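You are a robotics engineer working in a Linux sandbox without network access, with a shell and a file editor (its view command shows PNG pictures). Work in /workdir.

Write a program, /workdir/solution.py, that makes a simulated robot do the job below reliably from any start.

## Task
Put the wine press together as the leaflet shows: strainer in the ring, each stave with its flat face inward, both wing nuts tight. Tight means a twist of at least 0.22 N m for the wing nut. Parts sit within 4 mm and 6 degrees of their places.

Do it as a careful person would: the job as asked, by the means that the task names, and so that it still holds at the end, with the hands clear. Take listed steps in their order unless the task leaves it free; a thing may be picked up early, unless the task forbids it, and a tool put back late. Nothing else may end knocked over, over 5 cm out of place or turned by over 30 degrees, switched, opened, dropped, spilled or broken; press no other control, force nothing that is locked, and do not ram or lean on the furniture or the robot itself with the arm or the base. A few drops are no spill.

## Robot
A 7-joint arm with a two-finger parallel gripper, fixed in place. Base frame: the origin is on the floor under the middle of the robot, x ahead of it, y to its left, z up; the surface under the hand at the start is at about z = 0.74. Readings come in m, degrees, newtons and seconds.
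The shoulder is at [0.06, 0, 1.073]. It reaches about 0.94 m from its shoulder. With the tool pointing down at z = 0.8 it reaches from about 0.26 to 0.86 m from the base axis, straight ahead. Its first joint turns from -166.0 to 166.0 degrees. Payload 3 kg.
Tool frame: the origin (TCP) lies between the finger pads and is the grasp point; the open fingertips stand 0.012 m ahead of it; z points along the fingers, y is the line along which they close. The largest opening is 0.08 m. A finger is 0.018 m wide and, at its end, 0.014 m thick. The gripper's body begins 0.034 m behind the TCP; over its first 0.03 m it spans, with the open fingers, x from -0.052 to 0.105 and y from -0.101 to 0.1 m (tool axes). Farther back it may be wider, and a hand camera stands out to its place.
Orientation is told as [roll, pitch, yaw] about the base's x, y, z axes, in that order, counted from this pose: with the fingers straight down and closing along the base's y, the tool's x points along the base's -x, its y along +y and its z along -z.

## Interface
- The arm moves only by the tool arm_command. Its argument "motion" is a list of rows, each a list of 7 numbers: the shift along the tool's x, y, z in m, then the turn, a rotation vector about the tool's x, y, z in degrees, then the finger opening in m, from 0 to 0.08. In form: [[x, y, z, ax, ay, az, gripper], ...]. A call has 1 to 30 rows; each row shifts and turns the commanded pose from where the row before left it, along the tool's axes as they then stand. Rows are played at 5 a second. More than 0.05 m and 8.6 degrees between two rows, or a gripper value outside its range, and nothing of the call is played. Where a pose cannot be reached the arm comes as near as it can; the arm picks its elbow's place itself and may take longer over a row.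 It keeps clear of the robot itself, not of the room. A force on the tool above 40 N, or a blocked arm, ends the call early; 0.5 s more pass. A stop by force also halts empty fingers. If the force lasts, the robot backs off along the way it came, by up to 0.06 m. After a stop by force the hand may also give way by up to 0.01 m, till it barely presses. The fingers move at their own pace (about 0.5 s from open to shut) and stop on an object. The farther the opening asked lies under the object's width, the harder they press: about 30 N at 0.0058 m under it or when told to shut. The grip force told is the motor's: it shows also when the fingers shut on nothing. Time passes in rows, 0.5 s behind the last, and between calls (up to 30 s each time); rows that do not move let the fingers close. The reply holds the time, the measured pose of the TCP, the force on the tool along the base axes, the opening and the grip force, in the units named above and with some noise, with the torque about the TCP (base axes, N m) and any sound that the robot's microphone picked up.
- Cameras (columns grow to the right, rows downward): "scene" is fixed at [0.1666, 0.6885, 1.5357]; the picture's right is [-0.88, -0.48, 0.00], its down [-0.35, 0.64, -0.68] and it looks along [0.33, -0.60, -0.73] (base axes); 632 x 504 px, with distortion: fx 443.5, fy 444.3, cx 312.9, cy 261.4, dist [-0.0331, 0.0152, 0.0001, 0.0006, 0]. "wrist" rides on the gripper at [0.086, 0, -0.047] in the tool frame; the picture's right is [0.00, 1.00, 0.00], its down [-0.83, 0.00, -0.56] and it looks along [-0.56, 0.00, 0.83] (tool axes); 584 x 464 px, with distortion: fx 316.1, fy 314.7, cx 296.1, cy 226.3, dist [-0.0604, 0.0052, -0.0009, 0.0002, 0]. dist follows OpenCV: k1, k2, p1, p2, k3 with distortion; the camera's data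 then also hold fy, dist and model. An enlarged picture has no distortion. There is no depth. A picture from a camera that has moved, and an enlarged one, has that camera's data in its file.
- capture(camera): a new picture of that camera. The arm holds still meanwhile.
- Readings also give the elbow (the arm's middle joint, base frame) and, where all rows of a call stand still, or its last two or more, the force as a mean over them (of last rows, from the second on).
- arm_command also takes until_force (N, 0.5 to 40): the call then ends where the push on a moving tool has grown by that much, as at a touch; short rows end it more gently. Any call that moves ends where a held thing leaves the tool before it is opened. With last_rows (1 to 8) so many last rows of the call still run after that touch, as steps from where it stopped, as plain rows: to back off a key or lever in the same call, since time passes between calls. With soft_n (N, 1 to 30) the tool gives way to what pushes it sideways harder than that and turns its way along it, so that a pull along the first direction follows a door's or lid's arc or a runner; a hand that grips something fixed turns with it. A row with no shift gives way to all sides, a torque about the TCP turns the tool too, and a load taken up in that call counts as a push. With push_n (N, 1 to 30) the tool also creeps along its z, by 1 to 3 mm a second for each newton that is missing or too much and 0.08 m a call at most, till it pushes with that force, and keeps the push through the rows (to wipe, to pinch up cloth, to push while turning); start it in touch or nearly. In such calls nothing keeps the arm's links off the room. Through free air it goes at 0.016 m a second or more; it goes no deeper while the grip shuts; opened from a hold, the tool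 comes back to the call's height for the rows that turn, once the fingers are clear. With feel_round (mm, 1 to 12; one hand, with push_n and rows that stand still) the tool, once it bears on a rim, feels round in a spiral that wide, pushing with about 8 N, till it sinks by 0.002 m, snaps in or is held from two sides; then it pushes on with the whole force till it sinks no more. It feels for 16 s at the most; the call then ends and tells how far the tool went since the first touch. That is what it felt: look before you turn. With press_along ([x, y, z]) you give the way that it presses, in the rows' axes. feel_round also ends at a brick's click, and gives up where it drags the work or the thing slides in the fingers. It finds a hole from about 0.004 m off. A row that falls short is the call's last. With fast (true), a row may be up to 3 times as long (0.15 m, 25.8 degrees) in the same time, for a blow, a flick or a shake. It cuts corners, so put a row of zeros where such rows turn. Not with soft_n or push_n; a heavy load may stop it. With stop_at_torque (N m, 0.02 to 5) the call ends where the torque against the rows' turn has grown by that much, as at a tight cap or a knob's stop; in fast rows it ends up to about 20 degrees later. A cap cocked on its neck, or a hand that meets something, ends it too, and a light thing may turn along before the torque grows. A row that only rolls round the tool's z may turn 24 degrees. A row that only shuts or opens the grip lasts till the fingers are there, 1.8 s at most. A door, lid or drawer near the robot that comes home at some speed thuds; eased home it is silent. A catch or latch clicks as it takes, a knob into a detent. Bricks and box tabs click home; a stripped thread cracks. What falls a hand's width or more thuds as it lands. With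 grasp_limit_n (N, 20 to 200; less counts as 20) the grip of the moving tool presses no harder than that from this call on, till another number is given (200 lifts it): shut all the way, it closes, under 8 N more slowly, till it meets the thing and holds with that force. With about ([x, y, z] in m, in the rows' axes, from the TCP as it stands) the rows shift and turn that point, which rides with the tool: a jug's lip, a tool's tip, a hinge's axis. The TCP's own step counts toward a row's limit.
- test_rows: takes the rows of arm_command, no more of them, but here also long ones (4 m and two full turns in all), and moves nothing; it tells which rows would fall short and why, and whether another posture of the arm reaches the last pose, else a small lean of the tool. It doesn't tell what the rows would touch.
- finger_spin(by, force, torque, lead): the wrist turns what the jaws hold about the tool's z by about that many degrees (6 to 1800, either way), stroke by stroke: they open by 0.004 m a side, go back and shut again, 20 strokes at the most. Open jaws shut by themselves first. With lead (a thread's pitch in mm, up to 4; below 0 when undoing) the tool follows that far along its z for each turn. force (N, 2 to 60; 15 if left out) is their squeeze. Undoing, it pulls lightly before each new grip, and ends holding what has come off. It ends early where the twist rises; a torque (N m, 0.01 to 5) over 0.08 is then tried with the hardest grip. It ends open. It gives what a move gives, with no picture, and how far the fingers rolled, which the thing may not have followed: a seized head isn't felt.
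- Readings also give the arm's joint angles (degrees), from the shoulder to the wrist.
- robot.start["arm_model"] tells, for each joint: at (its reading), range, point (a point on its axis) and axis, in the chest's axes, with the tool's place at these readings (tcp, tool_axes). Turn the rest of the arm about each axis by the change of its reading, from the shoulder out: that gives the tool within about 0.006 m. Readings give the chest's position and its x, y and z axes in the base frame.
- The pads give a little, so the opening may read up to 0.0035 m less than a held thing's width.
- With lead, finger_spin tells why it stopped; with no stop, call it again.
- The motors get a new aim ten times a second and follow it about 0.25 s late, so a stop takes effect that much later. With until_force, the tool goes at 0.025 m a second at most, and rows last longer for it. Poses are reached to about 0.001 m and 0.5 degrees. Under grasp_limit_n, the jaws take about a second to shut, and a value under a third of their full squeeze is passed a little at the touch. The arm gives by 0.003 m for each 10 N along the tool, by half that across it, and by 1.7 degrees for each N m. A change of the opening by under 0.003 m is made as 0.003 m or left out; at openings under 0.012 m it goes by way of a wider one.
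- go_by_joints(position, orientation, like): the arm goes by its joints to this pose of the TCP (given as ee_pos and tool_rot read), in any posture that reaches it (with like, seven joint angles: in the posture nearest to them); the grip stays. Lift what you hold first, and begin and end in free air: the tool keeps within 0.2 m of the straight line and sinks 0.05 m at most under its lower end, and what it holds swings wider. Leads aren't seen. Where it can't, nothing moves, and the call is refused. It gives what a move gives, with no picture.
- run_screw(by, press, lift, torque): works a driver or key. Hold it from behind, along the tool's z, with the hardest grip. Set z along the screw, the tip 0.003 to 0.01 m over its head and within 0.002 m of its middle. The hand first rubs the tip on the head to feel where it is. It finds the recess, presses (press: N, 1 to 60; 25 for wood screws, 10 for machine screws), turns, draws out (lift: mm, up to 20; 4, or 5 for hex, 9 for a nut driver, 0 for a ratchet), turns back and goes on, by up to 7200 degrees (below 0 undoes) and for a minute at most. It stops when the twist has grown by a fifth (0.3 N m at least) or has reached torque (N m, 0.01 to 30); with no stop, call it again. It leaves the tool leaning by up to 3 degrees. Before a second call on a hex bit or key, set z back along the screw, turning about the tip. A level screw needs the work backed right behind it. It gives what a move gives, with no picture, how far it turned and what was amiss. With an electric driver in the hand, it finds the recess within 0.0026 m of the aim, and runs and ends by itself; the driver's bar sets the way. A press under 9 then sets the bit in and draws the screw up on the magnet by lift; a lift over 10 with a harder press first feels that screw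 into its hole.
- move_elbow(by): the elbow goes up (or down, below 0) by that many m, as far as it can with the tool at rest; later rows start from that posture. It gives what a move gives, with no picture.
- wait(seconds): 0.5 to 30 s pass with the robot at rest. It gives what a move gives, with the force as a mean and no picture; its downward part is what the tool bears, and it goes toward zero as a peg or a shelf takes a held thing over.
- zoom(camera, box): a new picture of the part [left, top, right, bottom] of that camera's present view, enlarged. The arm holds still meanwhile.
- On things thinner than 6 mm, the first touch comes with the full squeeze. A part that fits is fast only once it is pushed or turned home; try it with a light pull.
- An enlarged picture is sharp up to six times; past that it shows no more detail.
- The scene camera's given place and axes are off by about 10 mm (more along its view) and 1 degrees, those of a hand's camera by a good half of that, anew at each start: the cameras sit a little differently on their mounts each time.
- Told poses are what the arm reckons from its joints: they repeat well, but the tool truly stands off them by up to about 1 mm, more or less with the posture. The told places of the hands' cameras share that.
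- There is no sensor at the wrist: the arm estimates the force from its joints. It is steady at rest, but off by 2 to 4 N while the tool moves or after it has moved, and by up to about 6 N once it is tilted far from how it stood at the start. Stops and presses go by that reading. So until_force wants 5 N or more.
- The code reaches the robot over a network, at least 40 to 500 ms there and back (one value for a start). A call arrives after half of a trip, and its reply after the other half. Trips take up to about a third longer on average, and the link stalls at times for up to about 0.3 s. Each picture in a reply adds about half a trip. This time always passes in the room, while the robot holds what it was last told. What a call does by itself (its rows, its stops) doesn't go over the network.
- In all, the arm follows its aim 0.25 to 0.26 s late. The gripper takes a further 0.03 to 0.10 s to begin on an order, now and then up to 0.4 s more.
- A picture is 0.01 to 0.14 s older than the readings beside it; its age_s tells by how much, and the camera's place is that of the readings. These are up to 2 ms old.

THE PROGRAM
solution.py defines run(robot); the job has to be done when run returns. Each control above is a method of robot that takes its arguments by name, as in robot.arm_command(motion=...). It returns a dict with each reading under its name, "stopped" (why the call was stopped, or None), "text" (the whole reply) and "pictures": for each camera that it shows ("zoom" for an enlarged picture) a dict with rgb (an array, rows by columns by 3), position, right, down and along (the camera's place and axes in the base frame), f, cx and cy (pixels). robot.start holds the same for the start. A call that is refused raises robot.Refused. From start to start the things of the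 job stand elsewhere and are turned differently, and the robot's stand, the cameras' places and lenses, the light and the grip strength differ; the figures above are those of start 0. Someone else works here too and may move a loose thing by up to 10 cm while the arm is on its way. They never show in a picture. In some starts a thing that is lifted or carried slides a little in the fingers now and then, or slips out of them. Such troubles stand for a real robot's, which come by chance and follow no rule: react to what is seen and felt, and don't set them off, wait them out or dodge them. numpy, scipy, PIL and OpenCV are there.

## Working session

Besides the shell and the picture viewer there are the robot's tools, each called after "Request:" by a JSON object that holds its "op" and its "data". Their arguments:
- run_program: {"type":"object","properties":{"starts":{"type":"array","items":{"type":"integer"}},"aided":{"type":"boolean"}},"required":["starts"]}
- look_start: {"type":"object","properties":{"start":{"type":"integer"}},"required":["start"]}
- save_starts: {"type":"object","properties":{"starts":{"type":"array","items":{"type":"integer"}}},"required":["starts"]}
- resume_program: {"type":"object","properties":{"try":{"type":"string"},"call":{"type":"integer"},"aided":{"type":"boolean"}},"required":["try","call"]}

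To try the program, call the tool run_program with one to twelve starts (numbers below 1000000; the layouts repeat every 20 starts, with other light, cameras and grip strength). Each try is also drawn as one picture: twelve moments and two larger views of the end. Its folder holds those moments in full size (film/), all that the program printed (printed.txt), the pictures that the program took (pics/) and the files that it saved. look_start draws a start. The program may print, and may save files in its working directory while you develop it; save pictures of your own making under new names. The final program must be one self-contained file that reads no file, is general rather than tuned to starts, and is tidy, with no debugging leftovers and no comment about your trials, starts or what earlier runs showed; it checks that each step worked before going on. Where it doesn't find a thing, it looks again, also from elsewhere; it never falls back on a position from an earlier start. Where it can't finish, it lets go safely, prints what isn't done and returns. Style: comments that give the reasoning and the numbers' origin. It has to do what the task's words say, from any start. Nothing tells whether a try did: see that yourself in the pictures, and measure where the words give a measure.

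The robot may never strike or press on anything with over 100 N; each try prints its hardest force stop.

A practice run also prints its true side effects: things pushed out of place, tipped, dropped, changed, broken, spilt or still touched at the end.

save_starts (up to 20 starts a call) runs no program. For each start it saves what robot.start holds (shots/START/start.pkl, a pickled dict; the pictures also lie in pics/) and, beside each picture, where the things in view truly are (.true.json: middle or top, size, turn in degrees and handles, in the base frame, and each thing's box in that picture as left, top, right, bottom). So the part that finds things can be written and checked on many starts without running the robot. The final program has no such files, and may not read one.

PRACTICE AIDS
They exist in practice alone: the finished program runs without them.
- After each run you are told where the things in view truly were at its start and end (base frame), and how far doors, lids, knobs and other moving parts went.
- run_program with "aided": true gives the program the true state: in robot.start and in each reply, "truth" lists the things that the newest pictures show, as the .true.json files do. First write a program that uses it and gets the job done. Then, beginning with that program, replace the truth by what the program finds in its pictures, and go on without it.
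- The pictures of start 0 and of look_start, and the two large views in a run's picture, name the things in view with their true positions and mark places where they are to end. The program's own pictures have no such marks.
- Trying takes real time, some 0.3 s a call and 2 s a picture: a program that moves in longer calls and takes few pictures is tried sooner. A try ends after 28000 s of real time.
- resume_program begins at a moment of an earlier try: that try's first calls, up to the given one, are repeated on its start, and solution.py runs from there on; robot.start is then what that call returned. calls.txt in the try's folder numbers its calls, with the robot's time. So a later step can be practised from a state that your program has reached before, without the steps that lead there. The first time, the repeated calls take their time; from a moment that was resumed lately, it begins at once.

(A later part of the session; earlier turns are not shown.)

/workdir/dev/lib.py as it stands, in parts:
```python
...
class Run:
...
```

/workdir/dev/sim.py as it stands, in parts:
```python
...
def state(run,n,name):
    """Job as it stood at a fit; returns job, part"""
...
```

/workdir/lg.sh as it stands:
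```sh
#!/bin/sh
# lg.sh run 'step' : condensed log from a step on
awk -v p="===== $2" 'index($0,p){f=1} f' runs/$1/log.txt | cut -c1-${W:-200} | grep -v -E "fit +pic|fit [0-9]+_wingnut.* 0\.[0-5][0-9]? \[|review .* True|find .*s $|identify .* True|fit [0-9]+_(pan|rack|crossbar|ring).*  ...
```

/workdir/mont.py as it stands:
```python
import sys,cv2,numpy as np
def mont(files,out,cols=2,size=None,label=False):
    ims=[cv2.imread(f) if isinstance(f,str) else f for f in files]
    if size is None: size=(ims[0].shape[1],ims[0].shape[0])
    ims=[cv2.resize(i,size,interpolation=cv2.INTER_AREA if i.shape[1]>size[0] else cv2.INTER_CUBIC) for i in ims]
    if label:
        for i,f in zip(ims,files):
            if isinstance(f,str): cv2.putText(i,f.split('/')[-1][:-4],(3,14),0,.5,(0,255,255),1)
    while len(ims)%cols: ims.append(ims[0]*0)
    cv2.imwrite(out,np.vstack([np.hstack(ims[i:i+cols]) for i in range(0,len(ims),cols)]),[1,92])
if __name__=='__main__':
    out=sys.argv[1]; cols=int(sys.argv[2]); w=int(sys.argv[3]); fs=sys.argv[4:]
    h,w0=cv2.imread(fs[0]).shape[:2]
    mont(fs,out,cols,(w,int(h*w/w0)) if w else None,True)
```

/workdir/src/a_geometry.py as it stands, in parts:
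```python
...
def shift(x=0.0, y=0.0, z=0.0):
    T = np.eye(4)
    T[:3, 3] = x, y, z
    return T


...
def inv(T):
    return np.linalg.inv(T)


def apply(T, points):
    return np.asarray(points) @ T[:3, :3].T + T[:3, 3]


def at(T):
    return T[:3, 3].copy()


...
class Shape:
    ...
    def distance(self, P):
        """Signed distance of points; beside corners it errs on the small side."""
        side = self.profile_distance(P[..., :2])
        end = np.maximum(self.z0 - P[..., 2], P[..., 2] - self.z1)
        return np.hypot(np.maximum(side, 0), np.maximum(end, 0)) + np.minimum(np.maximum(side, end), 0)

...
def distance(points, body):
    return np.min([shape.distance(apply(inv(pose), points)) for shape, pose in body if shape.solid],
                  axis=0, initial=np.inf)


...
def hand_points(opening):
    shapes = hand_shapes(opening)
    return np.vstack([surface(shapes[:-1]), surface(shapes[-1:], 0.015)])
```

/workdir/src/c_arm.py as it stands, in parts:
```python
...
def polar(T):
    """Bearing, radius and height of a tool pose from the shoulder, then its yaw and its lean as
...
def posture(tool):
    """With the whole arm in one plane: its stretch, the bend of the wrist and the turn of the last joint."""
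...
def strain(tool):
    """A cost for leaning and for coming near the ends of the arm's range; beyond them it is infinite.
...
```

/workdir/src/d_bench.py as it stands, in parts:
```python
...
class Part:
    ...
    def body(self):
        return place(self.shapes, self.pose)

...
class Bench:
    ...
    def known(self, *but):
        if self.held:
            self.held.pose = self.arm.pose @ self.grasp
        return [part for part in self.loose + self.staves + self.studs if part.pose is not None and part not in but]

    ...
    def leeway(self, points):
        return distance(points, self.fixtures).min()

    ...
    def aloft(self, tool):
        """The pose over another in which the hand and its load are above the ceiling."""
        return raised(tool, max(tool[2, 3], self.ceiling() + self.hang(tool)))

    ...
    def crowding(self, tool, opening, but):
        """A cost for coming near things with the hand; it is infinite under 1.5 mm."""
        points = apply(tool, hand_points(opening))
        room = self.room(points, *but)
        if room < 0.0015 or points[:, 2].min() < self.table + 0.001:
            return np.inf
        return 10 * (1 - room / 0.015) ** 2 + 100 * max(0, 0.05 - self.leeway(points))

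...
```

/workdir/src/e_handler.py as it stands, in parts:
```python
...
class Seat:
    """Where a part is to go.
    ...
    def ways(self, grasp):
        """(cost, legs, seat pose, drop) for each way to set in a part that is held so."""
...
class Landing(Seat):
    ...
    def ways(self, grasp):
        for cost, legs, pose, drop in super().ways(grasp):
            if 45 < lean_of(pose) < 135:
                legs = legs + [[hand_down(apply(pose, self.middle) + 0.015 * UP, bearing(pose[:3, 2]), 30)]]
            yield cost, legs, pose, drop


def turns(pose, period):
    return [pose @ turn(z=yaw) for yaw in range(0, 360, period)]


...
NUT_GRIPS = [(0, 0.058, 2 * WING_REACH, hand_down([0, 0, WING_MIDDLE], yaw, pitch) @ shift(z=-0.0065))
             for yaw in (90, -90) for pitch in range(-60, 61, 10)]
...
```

```bash
cd /workdir && grep -n -i "blocked" runs/030_start14/calls.txt runs/030_start14/printed.txt | cut -c1-400 | head; grep -n "blocked" runs/030_start14/log.txt | cut -c1-60; head -5 runs/030_start14/calls.txt; python3 - <<'EOF'
import pickle
s=pickle.load(open('/workdir/shots/14/start.pkl','rb'))
print(s['arm_model']); print(s['text'])
EOF
ls runs/030_start14 | grep -v jpg; ls runs/030_start14/film
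```

```text
runs/030_start14/printed.txt:1:wing nut 2: the arm did not get to its aim (stopped in row 2: the arm was blocked; the commanded pose is now the measured one)
753:1101.7   STOP 4 {} | p [0.5184 0.5564 0.8252] pol [163. 
754:1101.7 !! take the arm did not get to its aim (stopped i
755:1101.7 !! set_down the arm did not get to its aim (stopp
806:1161.2   feel True left [-4.3 -2.9 -8.1] | p [0.4901 0.5
843:1200.1   feel True left [-2.5 -4.5 -8.3] | p [0.488  0.6
1 1.1 s test_rows
2 3.5 s arm_command
3 4.5 s arm_command
4 4.7 s capture
5 4.9 s test_rows
{'at': [-5.8, -24.49, -1.07, 136.92, -0.48, 67.57, -6.58], 'range': [[-164.0, 164.0], [-99.0, 99.0], [-164.0, 164.0], [6.0, 174.0], [-164.0, 164.0], [-33.0, 179.0], [-209.0, 119.0]], 'point': [[0.06, 0.0, 0.0], [0.06, 0.0, 0.0], [-0.0703, 0.0132, 0.2876], [0.0042, 0.0041, 0.3218], [0.388, -0.0409, 0.2515], [0.388, -0.0409, 0.2515], [0.4754, -0.051, 0.1445]], 'axis': [[0.0, 0.0, 1.0], [0.101, 0.9949, 0.0], [-0.4125, 0.0419, 0.91], [0.118, 0.993, 0.0078], [0.9182, -0.1061, -0.3816], [0.1148, 0.9934, 0.0], [0.0, 0.0, -1.0]], 'slides': [False, False, False, False, False, False, False], 'tcp': [0.4754, -0.051, 0.0445], 'tool_axes': [[-1.0, 0.0003, 0.0], [0.0003, 1.0, 0.0], [0.0, 0.0, -1.0]]}
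time: 0.0
ee_pos: [0.4754, -0.0511, 1.1175]
tool_rot: [0.0, 0.0, 0.0]
contact_force: [0.0, 0.0, 0.0]
ft_torque: [0.0, 0.0, 0.0]
gripper_width: 0.08
finger_force: 0.1
joint angles: [-5.8, -24.5, -1.1, 136.9, -0.5, 67.6, -6.6]
elbow: [0.0039, 0.0042, 1.395]
chest position: [0.0, -0.0001, 1.0729]
chest axes: [[1.0, 0.0, 0.0], [0.0, 1.0, 0.0], [0.0, 0.0, 1.0]]
calls.txt
film
film.png
fits.pkl
log.txt
pics
printed.txt
solution.py
00_0s.png
01_54s.png
02_100s.png
03_139s.png
04_194s.png
05_304s.png
06_418s.png
07_642s.png
08_751s.png
09_879s.png
10_1086s.png
11_1258s.png
```

```bash
cd /workdir && cat > dev/t19.py <<'EOF'
from sim import *
j,p=state('030_start15',187,'wing nut')
R=Run('030_start15'); p.pose=max([f for f in R.fits if f[0]==187],key=lambda f:f[3])[2]
for s in j.studs: s.carrier=j.pan
stud=j.studs[0]; print(at(stud.pose),polar(stud.pose)[:2])
seat = Seat(stud, turns(shift(z=-0.003), 15), 0.003, twist=50)
rows=[]
for g in NUT_GRIPS:
    for cost,legs,pose,drop in seat.ways(inv(g[3])):
        leg=legs[0]; st=[strain(t) for t in leg]
        cr=[j.crowding(t,g[1],[p]) for t in leg] if max(st)<np.inf else None
        if cr: rows.append((polar(leg[0])[[1,3,4,5]].round(2).tolist(),[round(float(posture(t)[0]),3) for t in leg],np.round(cr,1).tolist(),round(float(posture(j.aloft(leg[0]))[0]),3),strain(j.aloft(leg[0]))))
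print(len(rows))
for r in rows:
    if max(r[2])<np.inf: print(r)
EOF
cd dev && python3 t19.py
```

```text
[0.6561 0.5257 0.936 ] [41.4137  0.7948]
166/workdir/src/c_arm.py:40: RuntimeWarning: invalid value encountered in divide
  yaw = bearing(ahead - (back + UP) * ahead[2] / (1 + back[2]))   # with the lean taken out
```

```bash
cd /workdir && cat >> dev/t19.py <<'EOF'
def why(tool,opening):
    pts=apply(tool,hand_points(opening)); out=[(round(float(j.leeway(pts)),4),'fix')]
    for q in j.known(p): out.append((round(float(distance(pts,q.body()).min()),4),q.name))
    return min(out)
best=[]
for g in NUT_GRIPS:
    for cost,legs,pose,drop in seat.ways(inv(g[3])):
        leg=legs[0]
        if max(strain(t) for t in leg)<np.inf: best.append((min(why(t,g[1]) for t in leg),polar(leg[0])[[1,3,4,5]].round(2).tolist()))
for b in sorted(best,reverse=True)[:8]: print(b)
EOF
cd dev && python3 t19.py 2>/dev/null; cd ..; ./lg.sh 027_start15 "wing nut 1" | grep -A6 -B8 thread_takes | cut -c1-170 | head -40; python3 mont.py v/a.jpg 2 700 runs/030_start15/film/11*.png runs/030_start14/film/10*.png
```

```text
[0.6561 0.5257 0.936 ] [41.4137  0.7948]
166
((-0.0024, 'crossbar'), [0.79, 199.39, -0.0, 0.0])
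((-0.0024, 'crossbar'), [0.79, 199.39, -0.0, 0.0])
((-0.0024, 'crossbar'), [0.79, 184.39, -0.0, 0.0])
((-0.0024, 'crossbar'), [0.79, 184.39, -0.0, 0.0])
((-0.0032, 'crossbar'), [0.79, -10.63, -1.84, -9.83])
((-0.0032, 'crossbar'), [0.79, -10.63, -1.84, -9.83])
((-0.0034, 'crossbar'), [0.79, 79.39, 0.0, -0.0])
((-0.0034, 'crossbar'), [0.79, 79.39, 0.0, -0.0])
 594.4   choose 0.4s cost 0 open 0.051 [[0.79, 149.58, 0.22, -0.02]]
 600.0   fit 183_wingnut pic 86 HELD 0.79 [-0.1 -0.2 -2.7][-0.3 -0.1  0.6] [[0.6423 0.5131 1.0184] yaw 151.4 lean 0.3]
 600.0   fit 187_stud pic 89  0.82 [-0.1  0.7  0. ][ 0.  0. -0.] [[0.6559 0.5265 0.9362] yaw 45.8 lean 0.0]
 600.0 bring  8s 
 604.5   fit 188_wingnut pic 90 HELD 0.78 [0.1 0.2 0.6][ 1.4 -0.2 -0.4] [[0.6556 0.527  0.9434] yaw 150.5 lean 1.5]
 604.5   fit 190_stud pic 92  0.68 [0.3 0.6 0. ][ 0.  0. -0.] [[0.6562 0.5271 0.9362] yaw 45.8 lean 0.0]
 608.9   feel True left [ 0.1  0.7 -3. ] | p [0.6553 0.5254 0.9652] pol [199.   0.  -1.] F [0.7, -0.4, 2.3] T [-0.05, 0.12, 0.14] w 0.0449 stopped in row 2: the force on 
 615.1   STOP 5 {'until_force': 5} | p [0.6548 0.5262 0.9652] pol [149.  -1.  -1.] F [1.4, -2.0, 1.8] T [0.14, 0.24, 0.12] w 0.0449 stopped in row 5: the force on the too
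 616.9 thread_takes  9s True
 616.9 set_in  26s 
 618.7   grip 0.057 0.1 | p [0.6548 0.5269 0.965 ] pol [149.  -0.  -1.] F [1.7, -1.6, 1.0] T [0.17, 0.29, 0.13] w 0.057 
 620.1 let_go  2s 
 620.1   choose 0.1s cost 0 open 0.080 [[0.79, 149.56, -7.6, -12.93]]
 622.6   fit 192_wingnut pic 94  0.83 [-0.5 -1.  -1.1][ 0.  0. -0.] [[0.6557 0.5261 0.9331] yaw 100.9 lean 0.0]
 622.6 see_nut wing nut 3s 0.0068364304573437645
```

View /workdir/v/a.jpg

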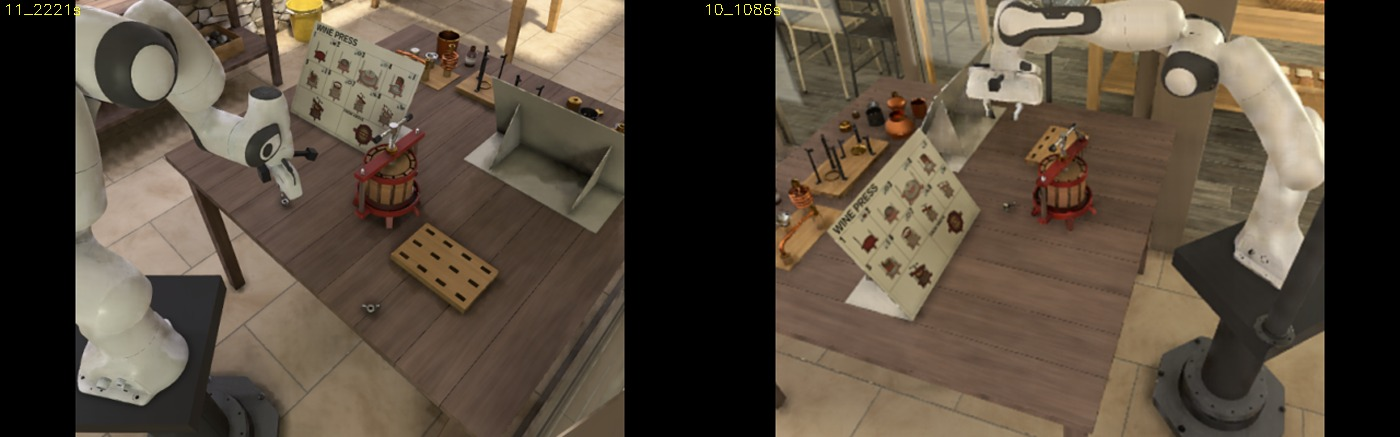

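```bash
cd /workdir && for r in 030_start19 030_start10; do echo "#### $r"; grep "=====" runs/$r/log.txt | tail -6;  W=170 ./lg.sh $r "wing nut 1 0" | grep -v -E "feel False|bring|let_go|HELD|stud|set_in|grip 0.05" | awk '!/fit/ || (++n%3==0)' | head -100; done
```

```text
#### 030_start19
1096.9 ===== stave 12 0
1144.7 ===== hoop 0
1189.7 ===== crossbar 0
1233.2 ===== wing nut 1 0
1446.0 ===== wing nut 2 0
1471.0 ===== wing nut 2 1
1233.2 ===== wing nut 1 0
1233.2   choose 0.4s cost 0 open 0.027 [[0.46, 84.57, -33.85, 3.22]]
1237.1   fit 309_wingnut pic 217  0.98 [-0.2  1.1 -0.1][-0.6  0.7 13.1] [[0.4472 0.2606 0.7502] yaw -99.6 lean 89.5]
1237.1   choose 3.4s cost 10 open 0.058 [[0.46, -44.88, -8.14, -8.18], [0.48, -89.65, 50.0, 0.31]]
1248.5   fit 323_wingnut pic 219  0.82 [0.6 0.2 0.2][ 1.1  0.4 17.7] [[0.4477 0.2608 0.7504] yaw -99.3 lean 90.6]
1255.5   fit 326_wingnut pic 220  0.76 [ 0.4  0.3 -0.5][-0.  -0.7 18.7] [[0.4481 0.261  0.7499] yaw -100.1 lean 90.5]
1264.3   grip 0.0 33.1 | p [0.4323 0.2642 0.755 ] pol [-45.  -9.  -8.] F [0.1, 1.5, 1.3] T [-0.05, -0.06, 0.0] w 0.0452 
1265.9 take wing nut 23s 
1265.9   choose 0.6s cost 10 open 0.051 [[0.48, -59.59, 43.41, 25.77]]
1289.3   choose 0.5s cost 0 open 0.057 [[0.5, -55.76, 28.11, 19.13]]
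1293.7 set_down wing nut 53s 
1293.7   choose 1.9s cost 0 open 0.058 [[0.48, -59.01, -17.14, -10.3], [0.57, 72.52, 19.08, -6.01]]
1306.1   fit 356_wingnut pic 227  0.83 [ 0.1 -0.3 -0.4][0.  0.  0.4] [[0.4838 0.2355 0.7403] yaw -119.5 lean 0.0]
1313.3   grip 0.0 33.1 | p [0.4817 0.2359 0.7646] pol [-59. -17. -10.] F [-1.3, -1.1, 1.9] T [0.21, -0.13, 0.12] w 0.0452 
1314.9 take wing nut 15s 
1314.9   choose 0.7s cost 0 open 0.051 [[0.57, 42.54, 13.59, -14.81]]
1335.5   feel True left [-0.2  0.3 -3.1] | p [0.4577 0.415  0.9584] pol [92. 20.  0.] F [0.6, 0.5, 1.2] T [-0.05, -0.11, 0.22] w 0.0452 stopped in row 2: the force on the
1341.7   STOP 5 {'until_force': 5} | p [0.4568 0.4145 0.9582] pol [ 41.  13. -15.] F [3.3, 1.8, 0.5] T [-0.02, -0.13, 0.17] w 0.0452 stopped in row 2: the force on the to
1343.8 thread_takes  21s True
1347.7   choose 0.2s cost 0 open 0.080 [[0.59, 29.38, -7.36, 13.07]]
1351.5   fit 367_wingnut pic 236  0.79 [ 0.7 -0.2 -0.6][ 0.   0.  28.8] [[0.4568 0.4163 0.9331] yaw -2.9 lean 0.0]
1351.5 see_nut wing nut 5s 0.006654791693602613
1351.5   choose 3.2s cost 3 open 0.080 [[0.64, -96.86, 10.11, -4.23]]
1390.0 crank wing nut 74s (True, np.float64(-2.8442562126255355))
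1390.0   choose 0.2s cost 0 open 0.080 [[0.58, -88.79, 15.0, 0.32]]
1394.4   fit 378_wingnut pic 238  0.72 [-0.1  0.4 -1.6][ 0.   0.  -1.5] [[0.4568 0.4165 0.9316] yaw -4.4 lean 0.0]
1394.4   fit 381_wingnut pic 238  0.76 [ 0.4 -0.1 -0.4][ 0.   0.  28.2] [[0.4574 0.416  0.9295] yaw -4.6 lean 0.0]
1394.4 see_nut wing nut 5s 0.0036215514656420256
1394.4   choose 2.7s cost 3 open 0.080 [[0.54, -82.89, 12.59, -1.09]]
1417.1   STOP 73 {'until_force': 9} | p [0.4361 0.4008 0.9503] pol [-82.  11.  -4.] F [0.0, 1.0, 0.5] T [-0.04, -0.12, 0.24] w 0.0799 stopped in row 7: the force on the t
1418.3 crank wing nut 41s (False, np.float64(-1024.3658159430354))
1418.3   choose 0.2s cost 0 open 0.080 [[0.58, -88.79, 15.0, 0.32]]
1422.8   fit 393_wingnut pic 240  0.74 [-0.1 -0.2 -2.9][ 0.   0.  18.3] [[0.4573 0.4161 0.9273] yaw 44.0 lean 0.0]
1422.8 see_nut wing nut 5s -0.0005168231663944534
1422.8   choose 0.9s cost 2 open 0.054 [[0.58, -57.14, 7.77, 1.9]]
1438.9   grip 0.0 18.1 | p [0.458  0.4158 0.9468] pol [-56.   7.   2.] F [0.2, 1.2, 1.2] T [-0.12, -0.22, 0.59] w 0.0207 
1446.0 tighten wing nut 26s 0.495
1446.0 ===== wing nut 2 0
1446.0   choose 0.2s cost 0 open 0.054 [[0.7, 86.49, -33.94, 2.08]]
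1453.5   fit 406_wingnut pic 241  0.97 [ 1.  -0.2  0. ][  0.1   2.  -12.8] [[0.7361 0.2056 0.7503] yaw -161.1 lean 89.7]
1453.5   choose 4.5s cost 10 open 0.058 [[0.71, 90.42, -39.7, -0.29], [0.51, -78.3, -21.54, -4.46]]
1460.8   fit 419_wingnut pic 243  0.81 [ 0.  -0.1  0.3][  1.3  -0.5 -13.1] [[0.7361 0.2054 0.7507] yaw -161.4 lean 91.0]
1467.6 !! take the wing nut is no longer where it was
1467.6 !! set_down the wing nut is no longer where it was
1471.0 recover  2s 
1471.0 ===== wing nut 2 1
1471.0   choose 0.2s cost 0 open 0.058 [[0.71, 86.5, -33.94, 2.08]]
1474.7 identify wing nut 3s False
1474.7 identify wing nut 3s False
1474.7 identify wing nut 3s False
1474.7   choose 0.5s cost 8 open 0.058 [[0.64, -0.04, 0.01, 19.0]]
1480.7   choose 1.4s cost 0 open 0.058 [[0.73, 86.6, -33.94, 2.02]]
1489.3   fit 428_wingnut pic 247  0.74 [ 0.1 -1.8 -0.1][-0.5 -1.4 -0.2] [[0.7676 0.1653 0.7547] yaw -164.2 lean 117.5]
1489.3   choose 13.8s cost 128 open 0.058 [[0.73, 91.01, -29.48, -0.52], [0.51, -74.01, 1.92, 0.55], [0.51, -74.0, 28.84, 8.27]]
1517.2   grip 0.0 32.9 | p [0.7629 0.1797 0.7568] pol [ 91. -29.  -1.] F [-1.5, 0.2, 2.3] T [0.13, -0.16, 0.15] w 0.0449 
1518.7 take wing nut 26s 
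1518.7   choose 0.8s cost 100 open 0.051 [[0.51, 76.01, -2.09, 0.23], [0.51, 76.0, -29.11, 7.26]]
1539.6   choose 0.2s cost 0 open 0.057 [[0.51, 85.15, -33.88, 2.87]]
1544.4   fit 450_wingnut pic 254  0.81 [-0.  -1.3 -0.2][-0.5  0.9 -1.1] [[0.5543 0.1157 0.7547] yaw -179.7 lean 117.5]
1544.4 set_down wing nut 52s 
1544.4   choose 14.3s cost 128 open 0.058 [[0.51, 75.31, -20.79, 5.45], [0.51, -74.09, -5.77, -1.64], [0.51, -74.0, 28.84, 8.27]]
1572.4   grip 0.0 32.5 | p [0.5541 0.1299 0.7564] pol [ 75. -21.   6.] F [-1.0, -0.8, 3.2] T [0.4, -0.15, 0.13] w 0.0452 
1574.0 take wing nut 28s 
1574.0   choose 0.7s cost 100 open 0.051 [[0.51, 76.2, 5.87, -1.37], [0.51, 76.0, -29.11, 7.26]]
1595.9   choose 0.2s cost 0 open 0.057 [[0.51, 85.16, -33.88, 2.87]]
1600.9   fit 470_wingnut pic 261  0.73 [-2.5 -1.6  0. ][0.2 0.1 0.8] [[0.5522 0.1101 0.7493] yaw 179.6 lean 90.3]
1600.9   fit 474_wingnut pic 261  0.68 [-0.7 -0.1  0.1][ 0.4  0.7 -0.2] [[0.5509 0.1101 0.7504] yaw 179.7 lean 90.4]
1600.9 set_down wing nut 55s 
1600.9   choose 5.9s cost 18 open 0.058 [[0.51, 74.95, -39.0, 10.49], [0.51, -74.38, -21.19, -5.92]]
1610.0   fit 487_wingnut pic 263  0.64 [ 0.4  0.2 -0.1][-0.4 -0.3  3.1] [[0.5524 0.1103 0.7492] yaw 179.3 lean 90.0]
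1616.7   fit 490_wingnut pic 264  0.78 [-1.   0.6 -0.6][-1.9  0.2 -5.7] [[0.5514 0.1109 0.7487] yaw 179.7 lean 88.3]
1624.2   grip 0.0 33.3 | p [0.5522 0.1298 0.7571] pol [ 75. -39.  10.] F [-0.4, -0.3, 2.0] T [0.24, 0.07, 0.17] w 0.0439 
1625.7 take wing nut 19s 
1625.7   choose 0.6s cost 10 open 0.050 [[0.51, 76.55, 21.44, -5.35]]
1634.8   UNTWIST [ 0.3 -0.3 -0.3][-0.   0.3  0.2] [13.1, -7.7, 0.5, 123.6, -0.3, 64.2, -76.3] | p [0.5552 0.1194 1.0974] pol [76. -0.  0.] F [-0.9, -0.8, 1.9] T [0.15, -0
1637.6   choose 1.5s cost 10 open 0.050 [[0.51, 59.91, 23.14, -5.02]]
1658.3   choose 0.2s cost 0 open 0.056 [[0.51, 85.16, -33.88, 2.87]]
1664.6   fit 507_wingnut pic 269  0.86 [-0.2  0.2 -0. ][ 0.  0. -4.] [[0.551  0.1151 0.7407] yaw -32.8 lean 0.0]
1664.6 set_down wing nut 53s 
1664.6   choose 1.8s cost 0 open 0.058 [[0.5, 44.22, 13.95, -14.33], [0.61, -98.1, -19.8, 2.82]]
1686.2   grip 0.0 32.8 | p [0.5494 0.1138 0.7643] pol [ 44.  14. -14.] F [0.1, 0.6, 1.5] T [0.0, 0.02, 0.12] w 0.0452 
1687.8 take wing nut 19s 
1687.8   choose 0.5s cost 0 open 0.051 [[0.61, -98.17, -19.81, 2.75]]
1707.9   feel True left [ 0.8  0.1 -4.5] | p [0.2996 0.5528 0.9587] pol [-47. -15. -14.] F [-1.4, -0.4, 2.2] T [0.02, -0.15, 0.0] w 0.0452 stopped in row 2: the force on 
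1719.8   feel True left [-0.2 -0.5 -4.1] | p [0.302  0.5538 0.9589] pol [-47. -15. -15.] F [-0.6, 0.5, 1.0] T [0.05, -0.11, 0.04] w 0.0452 stopped in row 2: the force on 
1726.6   STOP 5 {'until_force': 5} | p [0.3014 0.5525 0.9587] pol [-97. -22.   2.] F [-0.4, -6.9, 3.5] T [0.28, -0.01, 0.23] w 0.0452 stopped in row 5: the force on the t
1728.7 thread_takes  25s True
1732.9   choose 0.2s cost 0 open 0.080 [[0.61, -59.04, 12.86, 7.72]]
1738.0   fit 530_wingnut pic 284  0.8 [-1.9 -0.5 -0.9][0.  0.  1.4] [[0.3007 0.5535 0.9333] yaw -120.2 lean 0.0]
1738.0   fit 534_wingnut pic 284  0.79 [-1.9 -0.5 -0.8][  0.    0.  -28.5] [[0.3007 0.5535 0.9334] yaw -120.2 lean 0.0]
1738.0 see_nut wing nut 6s 0.006441837568062825
1738.0   choose 2.9s cost 3 open 0.080 [[0.64, 83.3, -12.77, 4.3]]
1778.7 crank wing nut 77s (True, np.float64(-1560.1309133053733))
1778.7   choose 0.2s cost 0 open 0.080 [[0.6, 88.87, -15.0, 0.3]]
1783.3   fit 545_wingnut pic 286  0.76 [-0.3 -0.6 -2.5][ 0.   0.  24.6] [[0.3004 0.5529 0.9298] yaw -125.5 lean 0.0]
1783.3 see_nut wing nut 5s 0.003902500426492095
1783.3   choose 2.5s cost 3 open 0.080 [[0.64, 83.25, -12.51, 4.66]]
1806.0   STOP 74 {'until_force': 9} | p [0.3396 0.5784 0.9523] pol [ 83. -12.   5.] F [-0.6, 0.2, 1.6] T [0.06, -0.06, 0.28] w 0.0799 stopped in row 7: the force on the t
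1807.2 crank wing nut 39s (False, np.float64(-445.5387734561093))
1807.2   choose 0.2s cost 0 open 0.080 [[0.6, 88.87, -15.0, 0.3]]
#### 030_start10
 842.7 ===== stave 12 0
 896.3 ===== hoop 0
 943.3 ===== crossbar 0
 990.9 ===== wing nut 1 0
1259.5 ===== wing nut 2 0
1285.2 ===== wing nut 2 1
 990.9 ===== wing nut 1 0
 990.9   choose 0.4s cost 0 open 0.027 [[0.64, 56.65, -28.4, 18.69]]
 997.5   fit 317_wingnut pic 187  0.91 [ 0.5 -0.3  0.1][ 0.5 -0.5 13.8] [[ 0.0292 -0.6211  0.7496] yaw -145.7 lean 90.4]
 997.5   choose 2.9s cost 5 open 0.058 [[0.61, 37.77, 13.7, -17.69], [0.6, 71.54, -50.27, 16.78]]
1006.4   fit 331_wingnut pic 189  0.72 [ 0.7 -0.2  0. ][ 0.8  0.2 17.1] [[ 0.0295 -0.6215  0.7497] yaw -146.0 lean 91.2]
1021.6   grip 0.0 37.3 | p [ 0.0208 -0.6098  0.7548] pol [ 39.  14. -18.] F [1.6, 0.1, 1.2] T [-0.02, 0.16, 0.18] w 0.0452 
1023.2 take wing nut 20s 
1023.2   choose 0.6s cost 5 open 0.051 [[0.6, 41.38, -35.31, 39.85]]
1049.0   choose 0.2s cost 0 open 0.057 [[0.62, 56.58, -28.38, 18.73]]
1053.8 set_down wing nut 53s 
1053.8   choose 1.9s cost 0 open 0.058 [[0.61, 41.93, 13.36, -14.88], [0.57, 132.31, 14.79, 13.46]]
1060.1   fit 364_wingnut pic 196  0.67 [ 0.1 -0.5 -0.1][0.  0.  0.3] [[-0.0635 -0.5962  0.7397] yaw -149.6 lean 0.0]
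1074.7   grip 0.0 36.8 | p [-0.0633 -0.5944  0.7632] pol [ 41.  13. -15.] F [1.4, 0.9, 1.1] T [-0.01, 0.19, 0.25] w 0.0452 
1076.1 take wing nut 17s 
1076.1   choose 0.7s cost 0 open 0.051 [[0.57, 132.39, 14.57, 13.56]]
1099.5   feel True left [-0.1 -0.2 -3.2] | p [ 0.4355 -0.4298  0.958 ] pol [182.  -1.  20.] F [0.4, 1.9, 1.6] T [-0.2, 0.14, 0.18] w 0.0452 stopped in row 2: the force on
1111.0 thread_takes  24s False
1121.4   feel True left [ 0.   0.4 -3.4] | p [ 0.435  -0.4295  0.9581] pol [182.  -1.  17.] F [0.6, 1.1, 0.7] T [-0.06, 0.22, 0.12] w 0.0452 stopped in row 2: the force o
1133.4 thread_takes  29s False
1143.8   feel True left [ 0.2  0.3 -3.8] | p [ 0.4358 -0.4294  0.9588] pol [181.  -0.  14.] F [0.6, 0.8, 1.2] T [-0.09, 0.17, 0.12] w 0.0452 stopped in row 2: the force o
1150.7   STOP 6 {'until_force': 5} | p [ 0.4341 -0.4299  0.9585] pol [132.  10.  10.] F [0.5, 0.7, 0.2] T [0.01, 0.09, 0.01] w 0.0452 stopped in row 5: the force on the t
1152.9 thread_takes  25s True
1156.8   choose 0.2s cost 0 open 0.080 [[0.56, 118.97, -13.12, -7.27]]
1160.6   fit 381_wingnut pic 212  0.71 [0.5 0.5 1. ][0.  0.  0.1] [[ 0.4352 -0.4269  0.9305] yaw -6.3 lean 0.0]
1160.6 see_nut wing nut 5s 0.006672647331142811
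1160.6   choose 3.0s cost 3 open 0.080 [[0.57, -13.05, 5.17, 9.82]]
1199.9 crank wing nut 85s (True, np.float64(-1445.9869866074494))
1199.9   choose 0.2s cost 0 open 0.080 [[0.58, -0.02, 0.0, 15.0]]
1204.5   fit 393_wingnut pic 214  0.81 [-0.   0.1 -3.8][ 0.   0.  -4.6] [[ 0.4347 -0.4275  0.9283] yaw -10.6 lean 0.0]
1204.5 see_nut wing nut 6s 0.0028773703990405686
1204.5   choose 3.5s cost 3 open 0.080 [[0.6, 12.67, -0.57, 1.49]]
1228.5   STOP 62 {'until_force': 9} | p [ 0.4087 -0.4434  0.9494] pol [12.  3. 11.] F [1.6, 1.6, 0.3] T [-0.17, 0.12, 0.19] w 0.0802 stopped in row 7: the force on the to
1229.7 crank wing nut 45s (False, np.float64(-1030.5511956292064))
1229.7   choose 0.2s cost 0 open 0.080 [[0.58, -0.02, 0.0, 15.0]]
1234.3   fit 407_wingnut pic 216  0.82 [ 0.3  0.2 -1. ][ 0.   0.  -7.7] [[ 0.4347 -0.4276  0.9259] yaw 41.7 lean 0.0]
1234.3 see_nut wing nut 5s 0.00043936865582749896
1234.3   choose 1.1s cost 2 open 0.054 [[0.57, 35.67, -2.57, 7.58]]
1252.6   grip 0.0 18.0 | p [ 0.436  -0.4276  0.946 ] pol [36. -3.  7.] F [-0.3, 2.1, 1.3] T [-0.47, 0.08, 0.73] w 0.0205 
1259.5 tighten wing nut 31s 0.49499999999999994
1259.5 ===== wing nut 2 0
1259.5   choose 0.2s cost 0 open 0.054 [[0.56, 27.79, -15.85, 30.08]]
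1264.2   fit 420_wingnut pic 217  0.94 [ 0.5 -0.  -0.1][-0.1 -0.1 -0.8] [[ 0.1174 -0.5181  0.7494] yaw -64.7 lean 89.9]
1264.2   choose 2.8s cost 5 open 0.058 [[0.53, 110.65, 20.4, 7.69], [0.51, -85.44, 52.83, 4.22]]
1274.4   fit 435_wingnut pic 219  0.72 [ 0.5 -0.2  0.2][ 1.1 -0.2  1.2] [[ 0.118  -0.5184  0.7496] yaw -64.9 lean 90.9]
1281.8 !! take the wing nut is no longer where it was
1281.8 !! set_down the wing nut is no longer where it was
1285.2 recover  2s 
1285.2 ===== wing nut 2 1
1285.2   choose 0.2s cost 0 open 0.058 [[0.53, 85.36, -33.89, 2.75]]
1291.6 identify wing nut 4s False
1291.6 identify wing nut 4s False
1291.6 identify wing nut 4s False
1291.6   choose 0.5s cost 0 open 0.058 [[0.57, -0.07, 0.04, 34.0]]
1297.5   choose 1.6s cost 0 open 0.058 [[0.59, 27.9, -15.91, 30.05]]
1304.2   fit 444_wingnut pic 223  0.83 [ 1.  -0.1 -0. ][0.  0.  3.4] [[ 0.0674 -0.5554  0.7399] yaw -70.1 lean 0.0]
1304.2   choose 2.1s cost 0 open 0.058 [[0.56, 109.23, 9.44, 3.29], [0.36, -46.92, -7.3, -6.83]]
1320.6   fit 460_wingnut pic 226  0.83 [ 0.   0.3 -0.4][0.  0.  0.3] [[ 0.068  -0.5555  0.7394] yaw 110.5 lean 0.0]
1328.0   grip 0.0 37.1 | p [ 0.0671 -0.5558  0.7639] pol [110.  10.   3.] F [1.3, 1.0, 1.1] T [-0.08, 0.38, 0.09] w 0.0452 
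1329.4 take wing nut 17s 
1329.4   choose 0.7s cost 0 open 0.051 [[0.36, -1.71, -0.41, -10.29]]
1347.6   feel True left [ 0.   0.3 -2.8] | p [ 0.2906 -0.2773  0.9581] pol [49.  8. -7.] F [1.0, 1.3, 0.6] T [-0.13, 0.16, 0.08] w 0.0452 stopped in row 1: the force on t
1354.5   STOP 6 {'until_force': 5} | p [ 0.2908 -0.277   0.958 ] pol [ -1.  -0. -11.] F [2.4, -2.4, 1.4] T [-0.26, 0.25, 0.08] w 0.0452 stopped in row 5: the force on the
1356.7 thread_takes  29s True
1361.2   choose 0.3s cost 0 open 0.080 [[0.37, -29.11, 7.3, 13.11]]
1365.2   fit 472_wingnut pic 235  0.76 [ 0.  -0.8  2.4][ 0.   0.  30.2] [[ 0.2912 -0.2774  0.9317] yaw 38.3 lean 0.0]
1365.2 see_nut wing nut 6s 0.007377665743132922
1365.2   choose 4.5s cost 3 open 0.080 [[0.34, 4.77, 1.12, -1.85]]
1402.8 crank wing nut 79s (True, np.float64(-1041.9121727739823))
1402.8   choose 0.2s cost 0 open 0.080 [[0.37, 29.07, -7.29, 13.11]]
1408.0 see_nut wing nut 6s 0.0030836999884058525
1408.0   choose 3.7s cost 0 open 0.080 [[0.37, 185.6, -0.58, -5.85]]
1435.0   STOP 65 {'until_force': 9} | p [ 0.3076 -0.2224  0.9556] pol [184.   2.   5.] F [1.2, 0.1, 0.8] T [-0.01, 0.27, 0.06] w 0.0802 stopped in row 7: the force on the
1436.2 crank wing nut 48s (False, np.float64(-281.4396905923297))
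1436.2   choose 0.2s cost 0 open 0.080 [[0.36, 88.12, -14.99, 0.49]]
1445.8   UNTWIST [ 0.2 -0.2  0.1][ 0.4 -0.1  0. ] [-29.1, -36.6, -17.3, 149.1, -11.1, 66.3, -78.4] | p [ 0.3    -0.2694  1.0901] pol [88.  0. -0.] F [0.8, 0.3, 2.0] T [-0
1449.4   fit 495_wingnut pic 239  0.78 [-0.  -0.  -2.4][0.  0.  4.7] [[ 0.2911 -0.2769  0.9262] yaw 83.3 lean 0.0]
1449.4   fit 500_wingnut pic 239  0.79 [ 0.2  0.1 -1.7][  0.    0.  -25.3] [[ 0.2912 -0.2767  0.9254] yaw 83.3 lean 0.0]
1449.4 see_nut wing nut 9s 0.000389436503461571
1449.4   choose 1.3s cost 5 open 0.054 [[0.36, 85.27, 23.66, -4.0]]
1459.1   UNTWIST [ 0.2 -0.3  0.2][0.  0.  0.3] [-30.3, -38.1, -22.1, 149.5, -14.6, 67.2, -76.8] | p [ 0.2652 -0.2923  1.0871] pol [90.  0. -0.] F [0.7, 1.4, 0.8] T [-0.15
1474.1   grip 0.0 17.1 | p [ 0.2895 -0.2776  0.9454] pol [86. 24. -3.] F [1.6, -1.2, 1.0] T [0.05, 0.41, 0.66] w 0.0213 
1480.9 tighten wing nut 28s 0.47000000000000003
1483.6 recover  1s 
1489.7   UNTWIST [-0.1 -0.2  0.1][ 0.1 -0.1 -0. ] [-52.5, -37.2, -2.0, 138.9, -1.2, 78.2, -88.6] | p [ 0.2649 -0.2919  1.1711] pol [90.  0. -0.] F [1.0, 1.0, 1.5] T [-0.1
```

```bash
cd /workdir && ls && wc -l src/*.py && cat mk.sh && cat src/c_arm.py
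```

```text
__pycache__
bak
dev
lg.sh
mk.sh
mont.py
pics
runs
shots
solution.py
src
start0
v
   348 src/a_geometry.py
   258 src/b_vision.py
   224 src/c_arm.py
   481 src/d_bench.py
   356 src/e_handler.py
   127 src/f_strays.py
   177 src/g_nuts.py
   115 src/h_job.py
  2086 total
#!/bin/sh
cd /workdir; cat src/[a-y]_*.py "$@" > solution.py; python3 -m py_compile solution.py


# ------------------------------------------------------------------------------ arm

class Trouble(Exception):
    """A step did not work out."""


class Stuck(Trouble):
    """There is no way to do a step as things lie."""


ROW_SHIFT, ROW_TURN = 0.045, 8.0   # a little under what a row may do
SHOULDER = np.array([0.06, 0.0, 1.073])
WRIST, WRIST_OFFSET = 0.207, 0.088   # of the last joint: behind the TCP, and off the forearm's end
UPPER_ARM, FOREARM = 0.3266, 0.3928   # from joint to joint
FOREARM_KINK = 12.1   # between that line and the axis about which the forearm rolls
STRETCH = 0.215, 0.714   # from the shoulder to the forearm's end, with the elbow folded and straight
LANDING = 0.003   # the arm ignores the last millimetre of an aim, unless a longer row leads there


def between(A, B, share):
    T = A @ turn(*(share * as_step(inv(A) @ B)[3:]))
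    T[:3, 3] = at(A) + share * (at(B) - at(A))
    return T


def line(A, B, pace=ROW_SHIFT):
    """Poses from A to B, one for each row."""
    d = as_step(inv(A) @ B)
    n = int(np.ceil(max(norm(d[:3]) / pace, norm(d[3:]) / ROW_TURN, 1)))
    return [between(A, B, (i + 1) / n) for i in range(n)]


def polar(T):
    """Bearing, radius and height of a tool pose from the shoulder, then its yaw and its lean as
    counted from that bearing.  The last joint allows yaws from -119 to 209 degrees."""
    d, ahead, back = at(T) - SHOULDER, -T[:3, 0], -T[:3, 2]
    way = bearing(d)
    yaw = bearing(ahead - (back + UP) * ahead[2] / (1 + back[2]))   # with the lean taken out
    lean = np.degrees(np.arccos(min(back[2], 1))) * heading(bearing(back) + 90 - way)
    return np.array([way, np.hypot(d[0], d[1]), d[2], wrap(yaw - way - 45) + 45, lean[0], lean[1]])


def from_polar(p):
    return level(SHOULDER, p[0]) @ shift(p[1], 0, p[2]) @ turn(p[4], p[5]) @ turn(z=p[3]) @ turn(y=180)


def arc(A, B):
    """Poses from A to B round the robot's base, which is the way the joints like to go."""
    a, b = polar(A), polar(B)
    for n in itertools.count(1):
        poses = [from_polar(a + (b - a) * i / n) for i in range(n + 1)]
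        if all(len(line(*pair)) == 1 for pair in zip(poses, poses[1:])):
            return poses[1:]


def posture(tool):
    """With the whole arm in one plane: its stretch, the bend of the wrist and the turn of the last joint."""
    x, y, z = (at(tool) - SHOULDER) @ tool[:3, :3]
    end = np.array([z - WRIST, np.hypot(x, y) - WRIST_OFFSET])
    length = norm(end)
    cosine = (length ** 2 + FOREARM ** 2 - UPPER_ARM ** 2) / (2 * length * FOREARM)
    bend = bearing(end) - np.degrees(np.arccos(np.clip(cosine, -1, 1))) - FOREARM_KINK
    return length, bend, wrap(bearing([-x, y]) + 45) - 45


def strain(tool):
    """A cost for leaning and for coming near the ends of the arm's range; beyond them it is infinite.
    The wrist bends back to -33 degrees, but the elbow swings out before that."""
    (length, bend, spin), (*_, yaw, lean_x, lean_y) = posture(tool), polar(tool)
    slack = min((length - STRETCH[0]) / 0.06, (STRETCH[1] - length) / 0.03, (bend + 18) / 25,
                (165 - abs(yaw - 45)) / 25, (170 - abs(spin + 45)) / 25)
    return 10 * max(0, 1 - slack) ** 2 + 0.1 * np.hypot(lean_x, lean_y) if slack > 0 else np.inf


def turning(A, B):
    """About how many degrees the tool turns on the way from A to B."""
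    return norm((polar(A) - polar(B))[3:])


def raised(tool, height):
    """The pose at another height, drawn toward the shoulder where the arm would not reach it."""
    tool = shift(z=height - tool[2, 3]) @ tool
    while posture(tool)[0] > STRETCH[1]:
        tool = shift(*-0.002 * heading(polar(tool)[0])) @ tool
    return tool


def drawn_in(tool, radius):
    """The pose with the same turn and height, no farther out than a radius."""
    way, out, *_ = polar(tool)
    return shift(*min(0, radius - out) * heading(way)) @ tool


class Arm:
    """Moves the tool by poses of the base frame, and takes wrist pictures."""

    def __init__(self, robot):
        self.robot = robot
        self.bias = np.zeros(3)          # from the told tool to the frame of the wrist pictures
        self.correction = np.zeros(6)
        self.opening = 0.08
        self.note(robot.start)
        self.aim = self.pose             # the commanded pose, which the rows count from
        self.mount = inv(self.pose) @ Picture(robot.start["pictures"]["wrist"]).told
        self.lens = Picture(robot.start["pictures"]["wrist"])

    def note(self, reply):
        self.reply = reply
        self.pose = shift(*(np.array(reply["ee_pos"]) + self.bias))
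        self.pose[:3, :3] = Rotation.from_euler("xyz", reply["tool_rot"], degrees=True).as_matrix()
        self.pose = self.pose @ turn(y=180)
        self.width = reply["gripper_width"]
        self.force = np.array(reply["contact_force"])

    def rows(self, poses):
        return [[*map(float, as_step(inv(A) @ B)), float(self.opening)] for A, B in zip([self.aim, *poses], poses)]

    def play(self, poses, **options):
        """Go through the poses; False if the call was stopped on the way."""
        for first in range(0, len(poses), 30):
            part = poses[first:first + 30]
            self.note(self.robot.arm_command(motion=self.rows(part), **options))
            miss = as_step(inv(part[-1]) @ self.pose)
            if self.reply["stopped"] or norm(miss[:3]) > 0.008 or norm(miss[3:]) > 3:
                self.aim = self.pose
                return False
            self.aim = part[-1]
        return True

    def reaches(self, poses):
        few = poses[::-1][::1 + len(poses) // 30][::-1]
        try:
            return "would fall short" not in self.robot.test_rows(motion=self.rows(few))
        except self.robot.Refused:
            return False

    def follow(self, poses, must=True):
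        """Go through free air.  False if that is out of reach, unless it must not be."""
        poses = [self.aim, *poses]
        last = norm(at(poses[-1]) - at(poses[-2]))
        if last > 2 * LANDING:
            poses.insert(-1, between(poses[-2], poses[-1], 1 - LANDING / last))
        arrived = self.play(poses[1:])
        if not arrived and (must or self.reply["stopped"]):
            raise Trouble(f"the arm did not get to its aim ({self.reply['stopped'] or 'out of reach'})")
        # Rounding in the rows adds up, and a load makes the arm sag; half of what is seen
        # of both is taken into the aim, the other half being noise.
        self.aim = between(self.aim, self.pose, 0.5)
        return arrived

    def go(self, *poses, pace=ROW_SHIFT):
        self.follow([p for A, B in zip([self.aim, *poses], poses) for p in line(A, B, pace)])

    def feel(self, pose, force=6.0):
        """Go slowly toward a pose; True if the tool met something on the way.  The force reading
        wanders by a few newtons, so a touch counts only if it comes again at once."""
        while True:
            start = at(self.aim)
            way = line(self.aim, pose, LANDING if norm(at(pose) - start) < 0.03 else 0.005)
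            if self.play(way, until_force=force):
                return False
            if norm(at(pose) - start) - norm(at(pose) - at(self.pose)) < 0.0012:
                return True

    def grip(self, opening, limit=200):
        self.opening = opening
        self.play([self.aim], grasp_limit_n=limit)
        # A thing that shifts between the closing fingers ends the call early.
        any(self.play([self.aim, self.aim]) for _ in range(3))

    def rest(self):
        """Let the arm settle: a picture may be older than the readings by a seventh of a second."""
        self.play([self.aim, self.aim])

    def is_twisted(self):
        """The arm picks its elbow's place itself, and in time it wanders to the side, toward the
        things on the table and the ends of the joints."""
        joints, wrist = self.reply["joint angles"], apply(self.pose, [0, 0, -WRIST]) - SHOULDER
        sideways = (np.array(self.reply["elbow"]) - SHOULDER) @ heading(bearing(wrist) + 90)
        return abs(sideways) > 0.1 or max(abs(joints[0] - bearing(wrist)), abs(joints[2])) > 45

    def untwist(self, goal):
        """Go to a pose by the joints, with the elbow up.  The tool may sink by 0.05 m on the way."""
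        way, _, _, yaw, *_ = polar(goal)
        orientation = Rotation.from_matrix((goal @ turn(y=180))[:3, :3]).as_euler("xyz", degrees=True)
        self.note(self.robot.go_by_joints(position=(at(goal) - self.bias).tolist(), orientation=orientation.tolist(),
                                          like=[float(way), 0, 0, 110, 0, 70, float(-yaw)]))
        self.aim = self.pose

    def match_frames(self, pictures):
        """The told places of tool and camera differ by the mount, which turns with the tool, and
        by a millimetre or so that does not.  Pictures at several turns tell the two apart."""
        turns = np.vstack([np.c_[np.eye(3), picture.tool[:3, :3]] for picture in pictures])
        gaps = np.concatenate([at(picture.told) - at(picture.tool) for picture in pictures])
        bias, self.mount[:3, 3] = np.split(np.linalg.lstsq(turns, gaps)[0], 2)
        self.bias = self.bias + bias
        self.pose, self.aim = shift(*bias) @ self.pose, shift(*bias) @ self.aim

    def view(self, target, yaw, pitch, height, sight=(0, 0, 1)):
        """The tool pose at some height that has a point on a line of sight, given in the camera's axes."""
        eye = hand_down([0, 0, height], yaw, pitch) @ self.mount
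        ray = eye[:3, :3] @ sight
        seen = at(eye) + ray * (target[2] - eye[2, 3]) / min(ray[2], -0.1)
        return hand_down(target - seen + UP * height, yaw, pitch)

    def picture(self, points=None):
        """A wrist picture, enlarged so that it just shows the points."""
        if points is None:
            data = self.robot.capture(camera="wrist")["pictures"]["wrist"]
        else:
            self.lens.told = self.pose @ self.mount
            self.lens.correct(self.correction)
            pixels, size = self.lens.project(points).clip(0, self.lens.size), self.lens.size
            # Past six times an enlargement shows no more detail.
            half = size / 2 * np.clip((np.ptp(pixels, axis=0) / size).max(), 1 / 6, 0.98)
            middle = np.clip((pixels.min(0) + pixels.max(0)) / 2, half, size - half)
            data = self.robot.zoom(camera="wrist", box=[int(v) for v in (*(middle - half), *(middle + half))])
            data = data["pictures"]["zoom"]
        picture = Picture(data, self.correction)
        picture.tool = self.pose
        picture.screen = place(hand_shapes(self.width)[:4], self.pose)
        return picture
```

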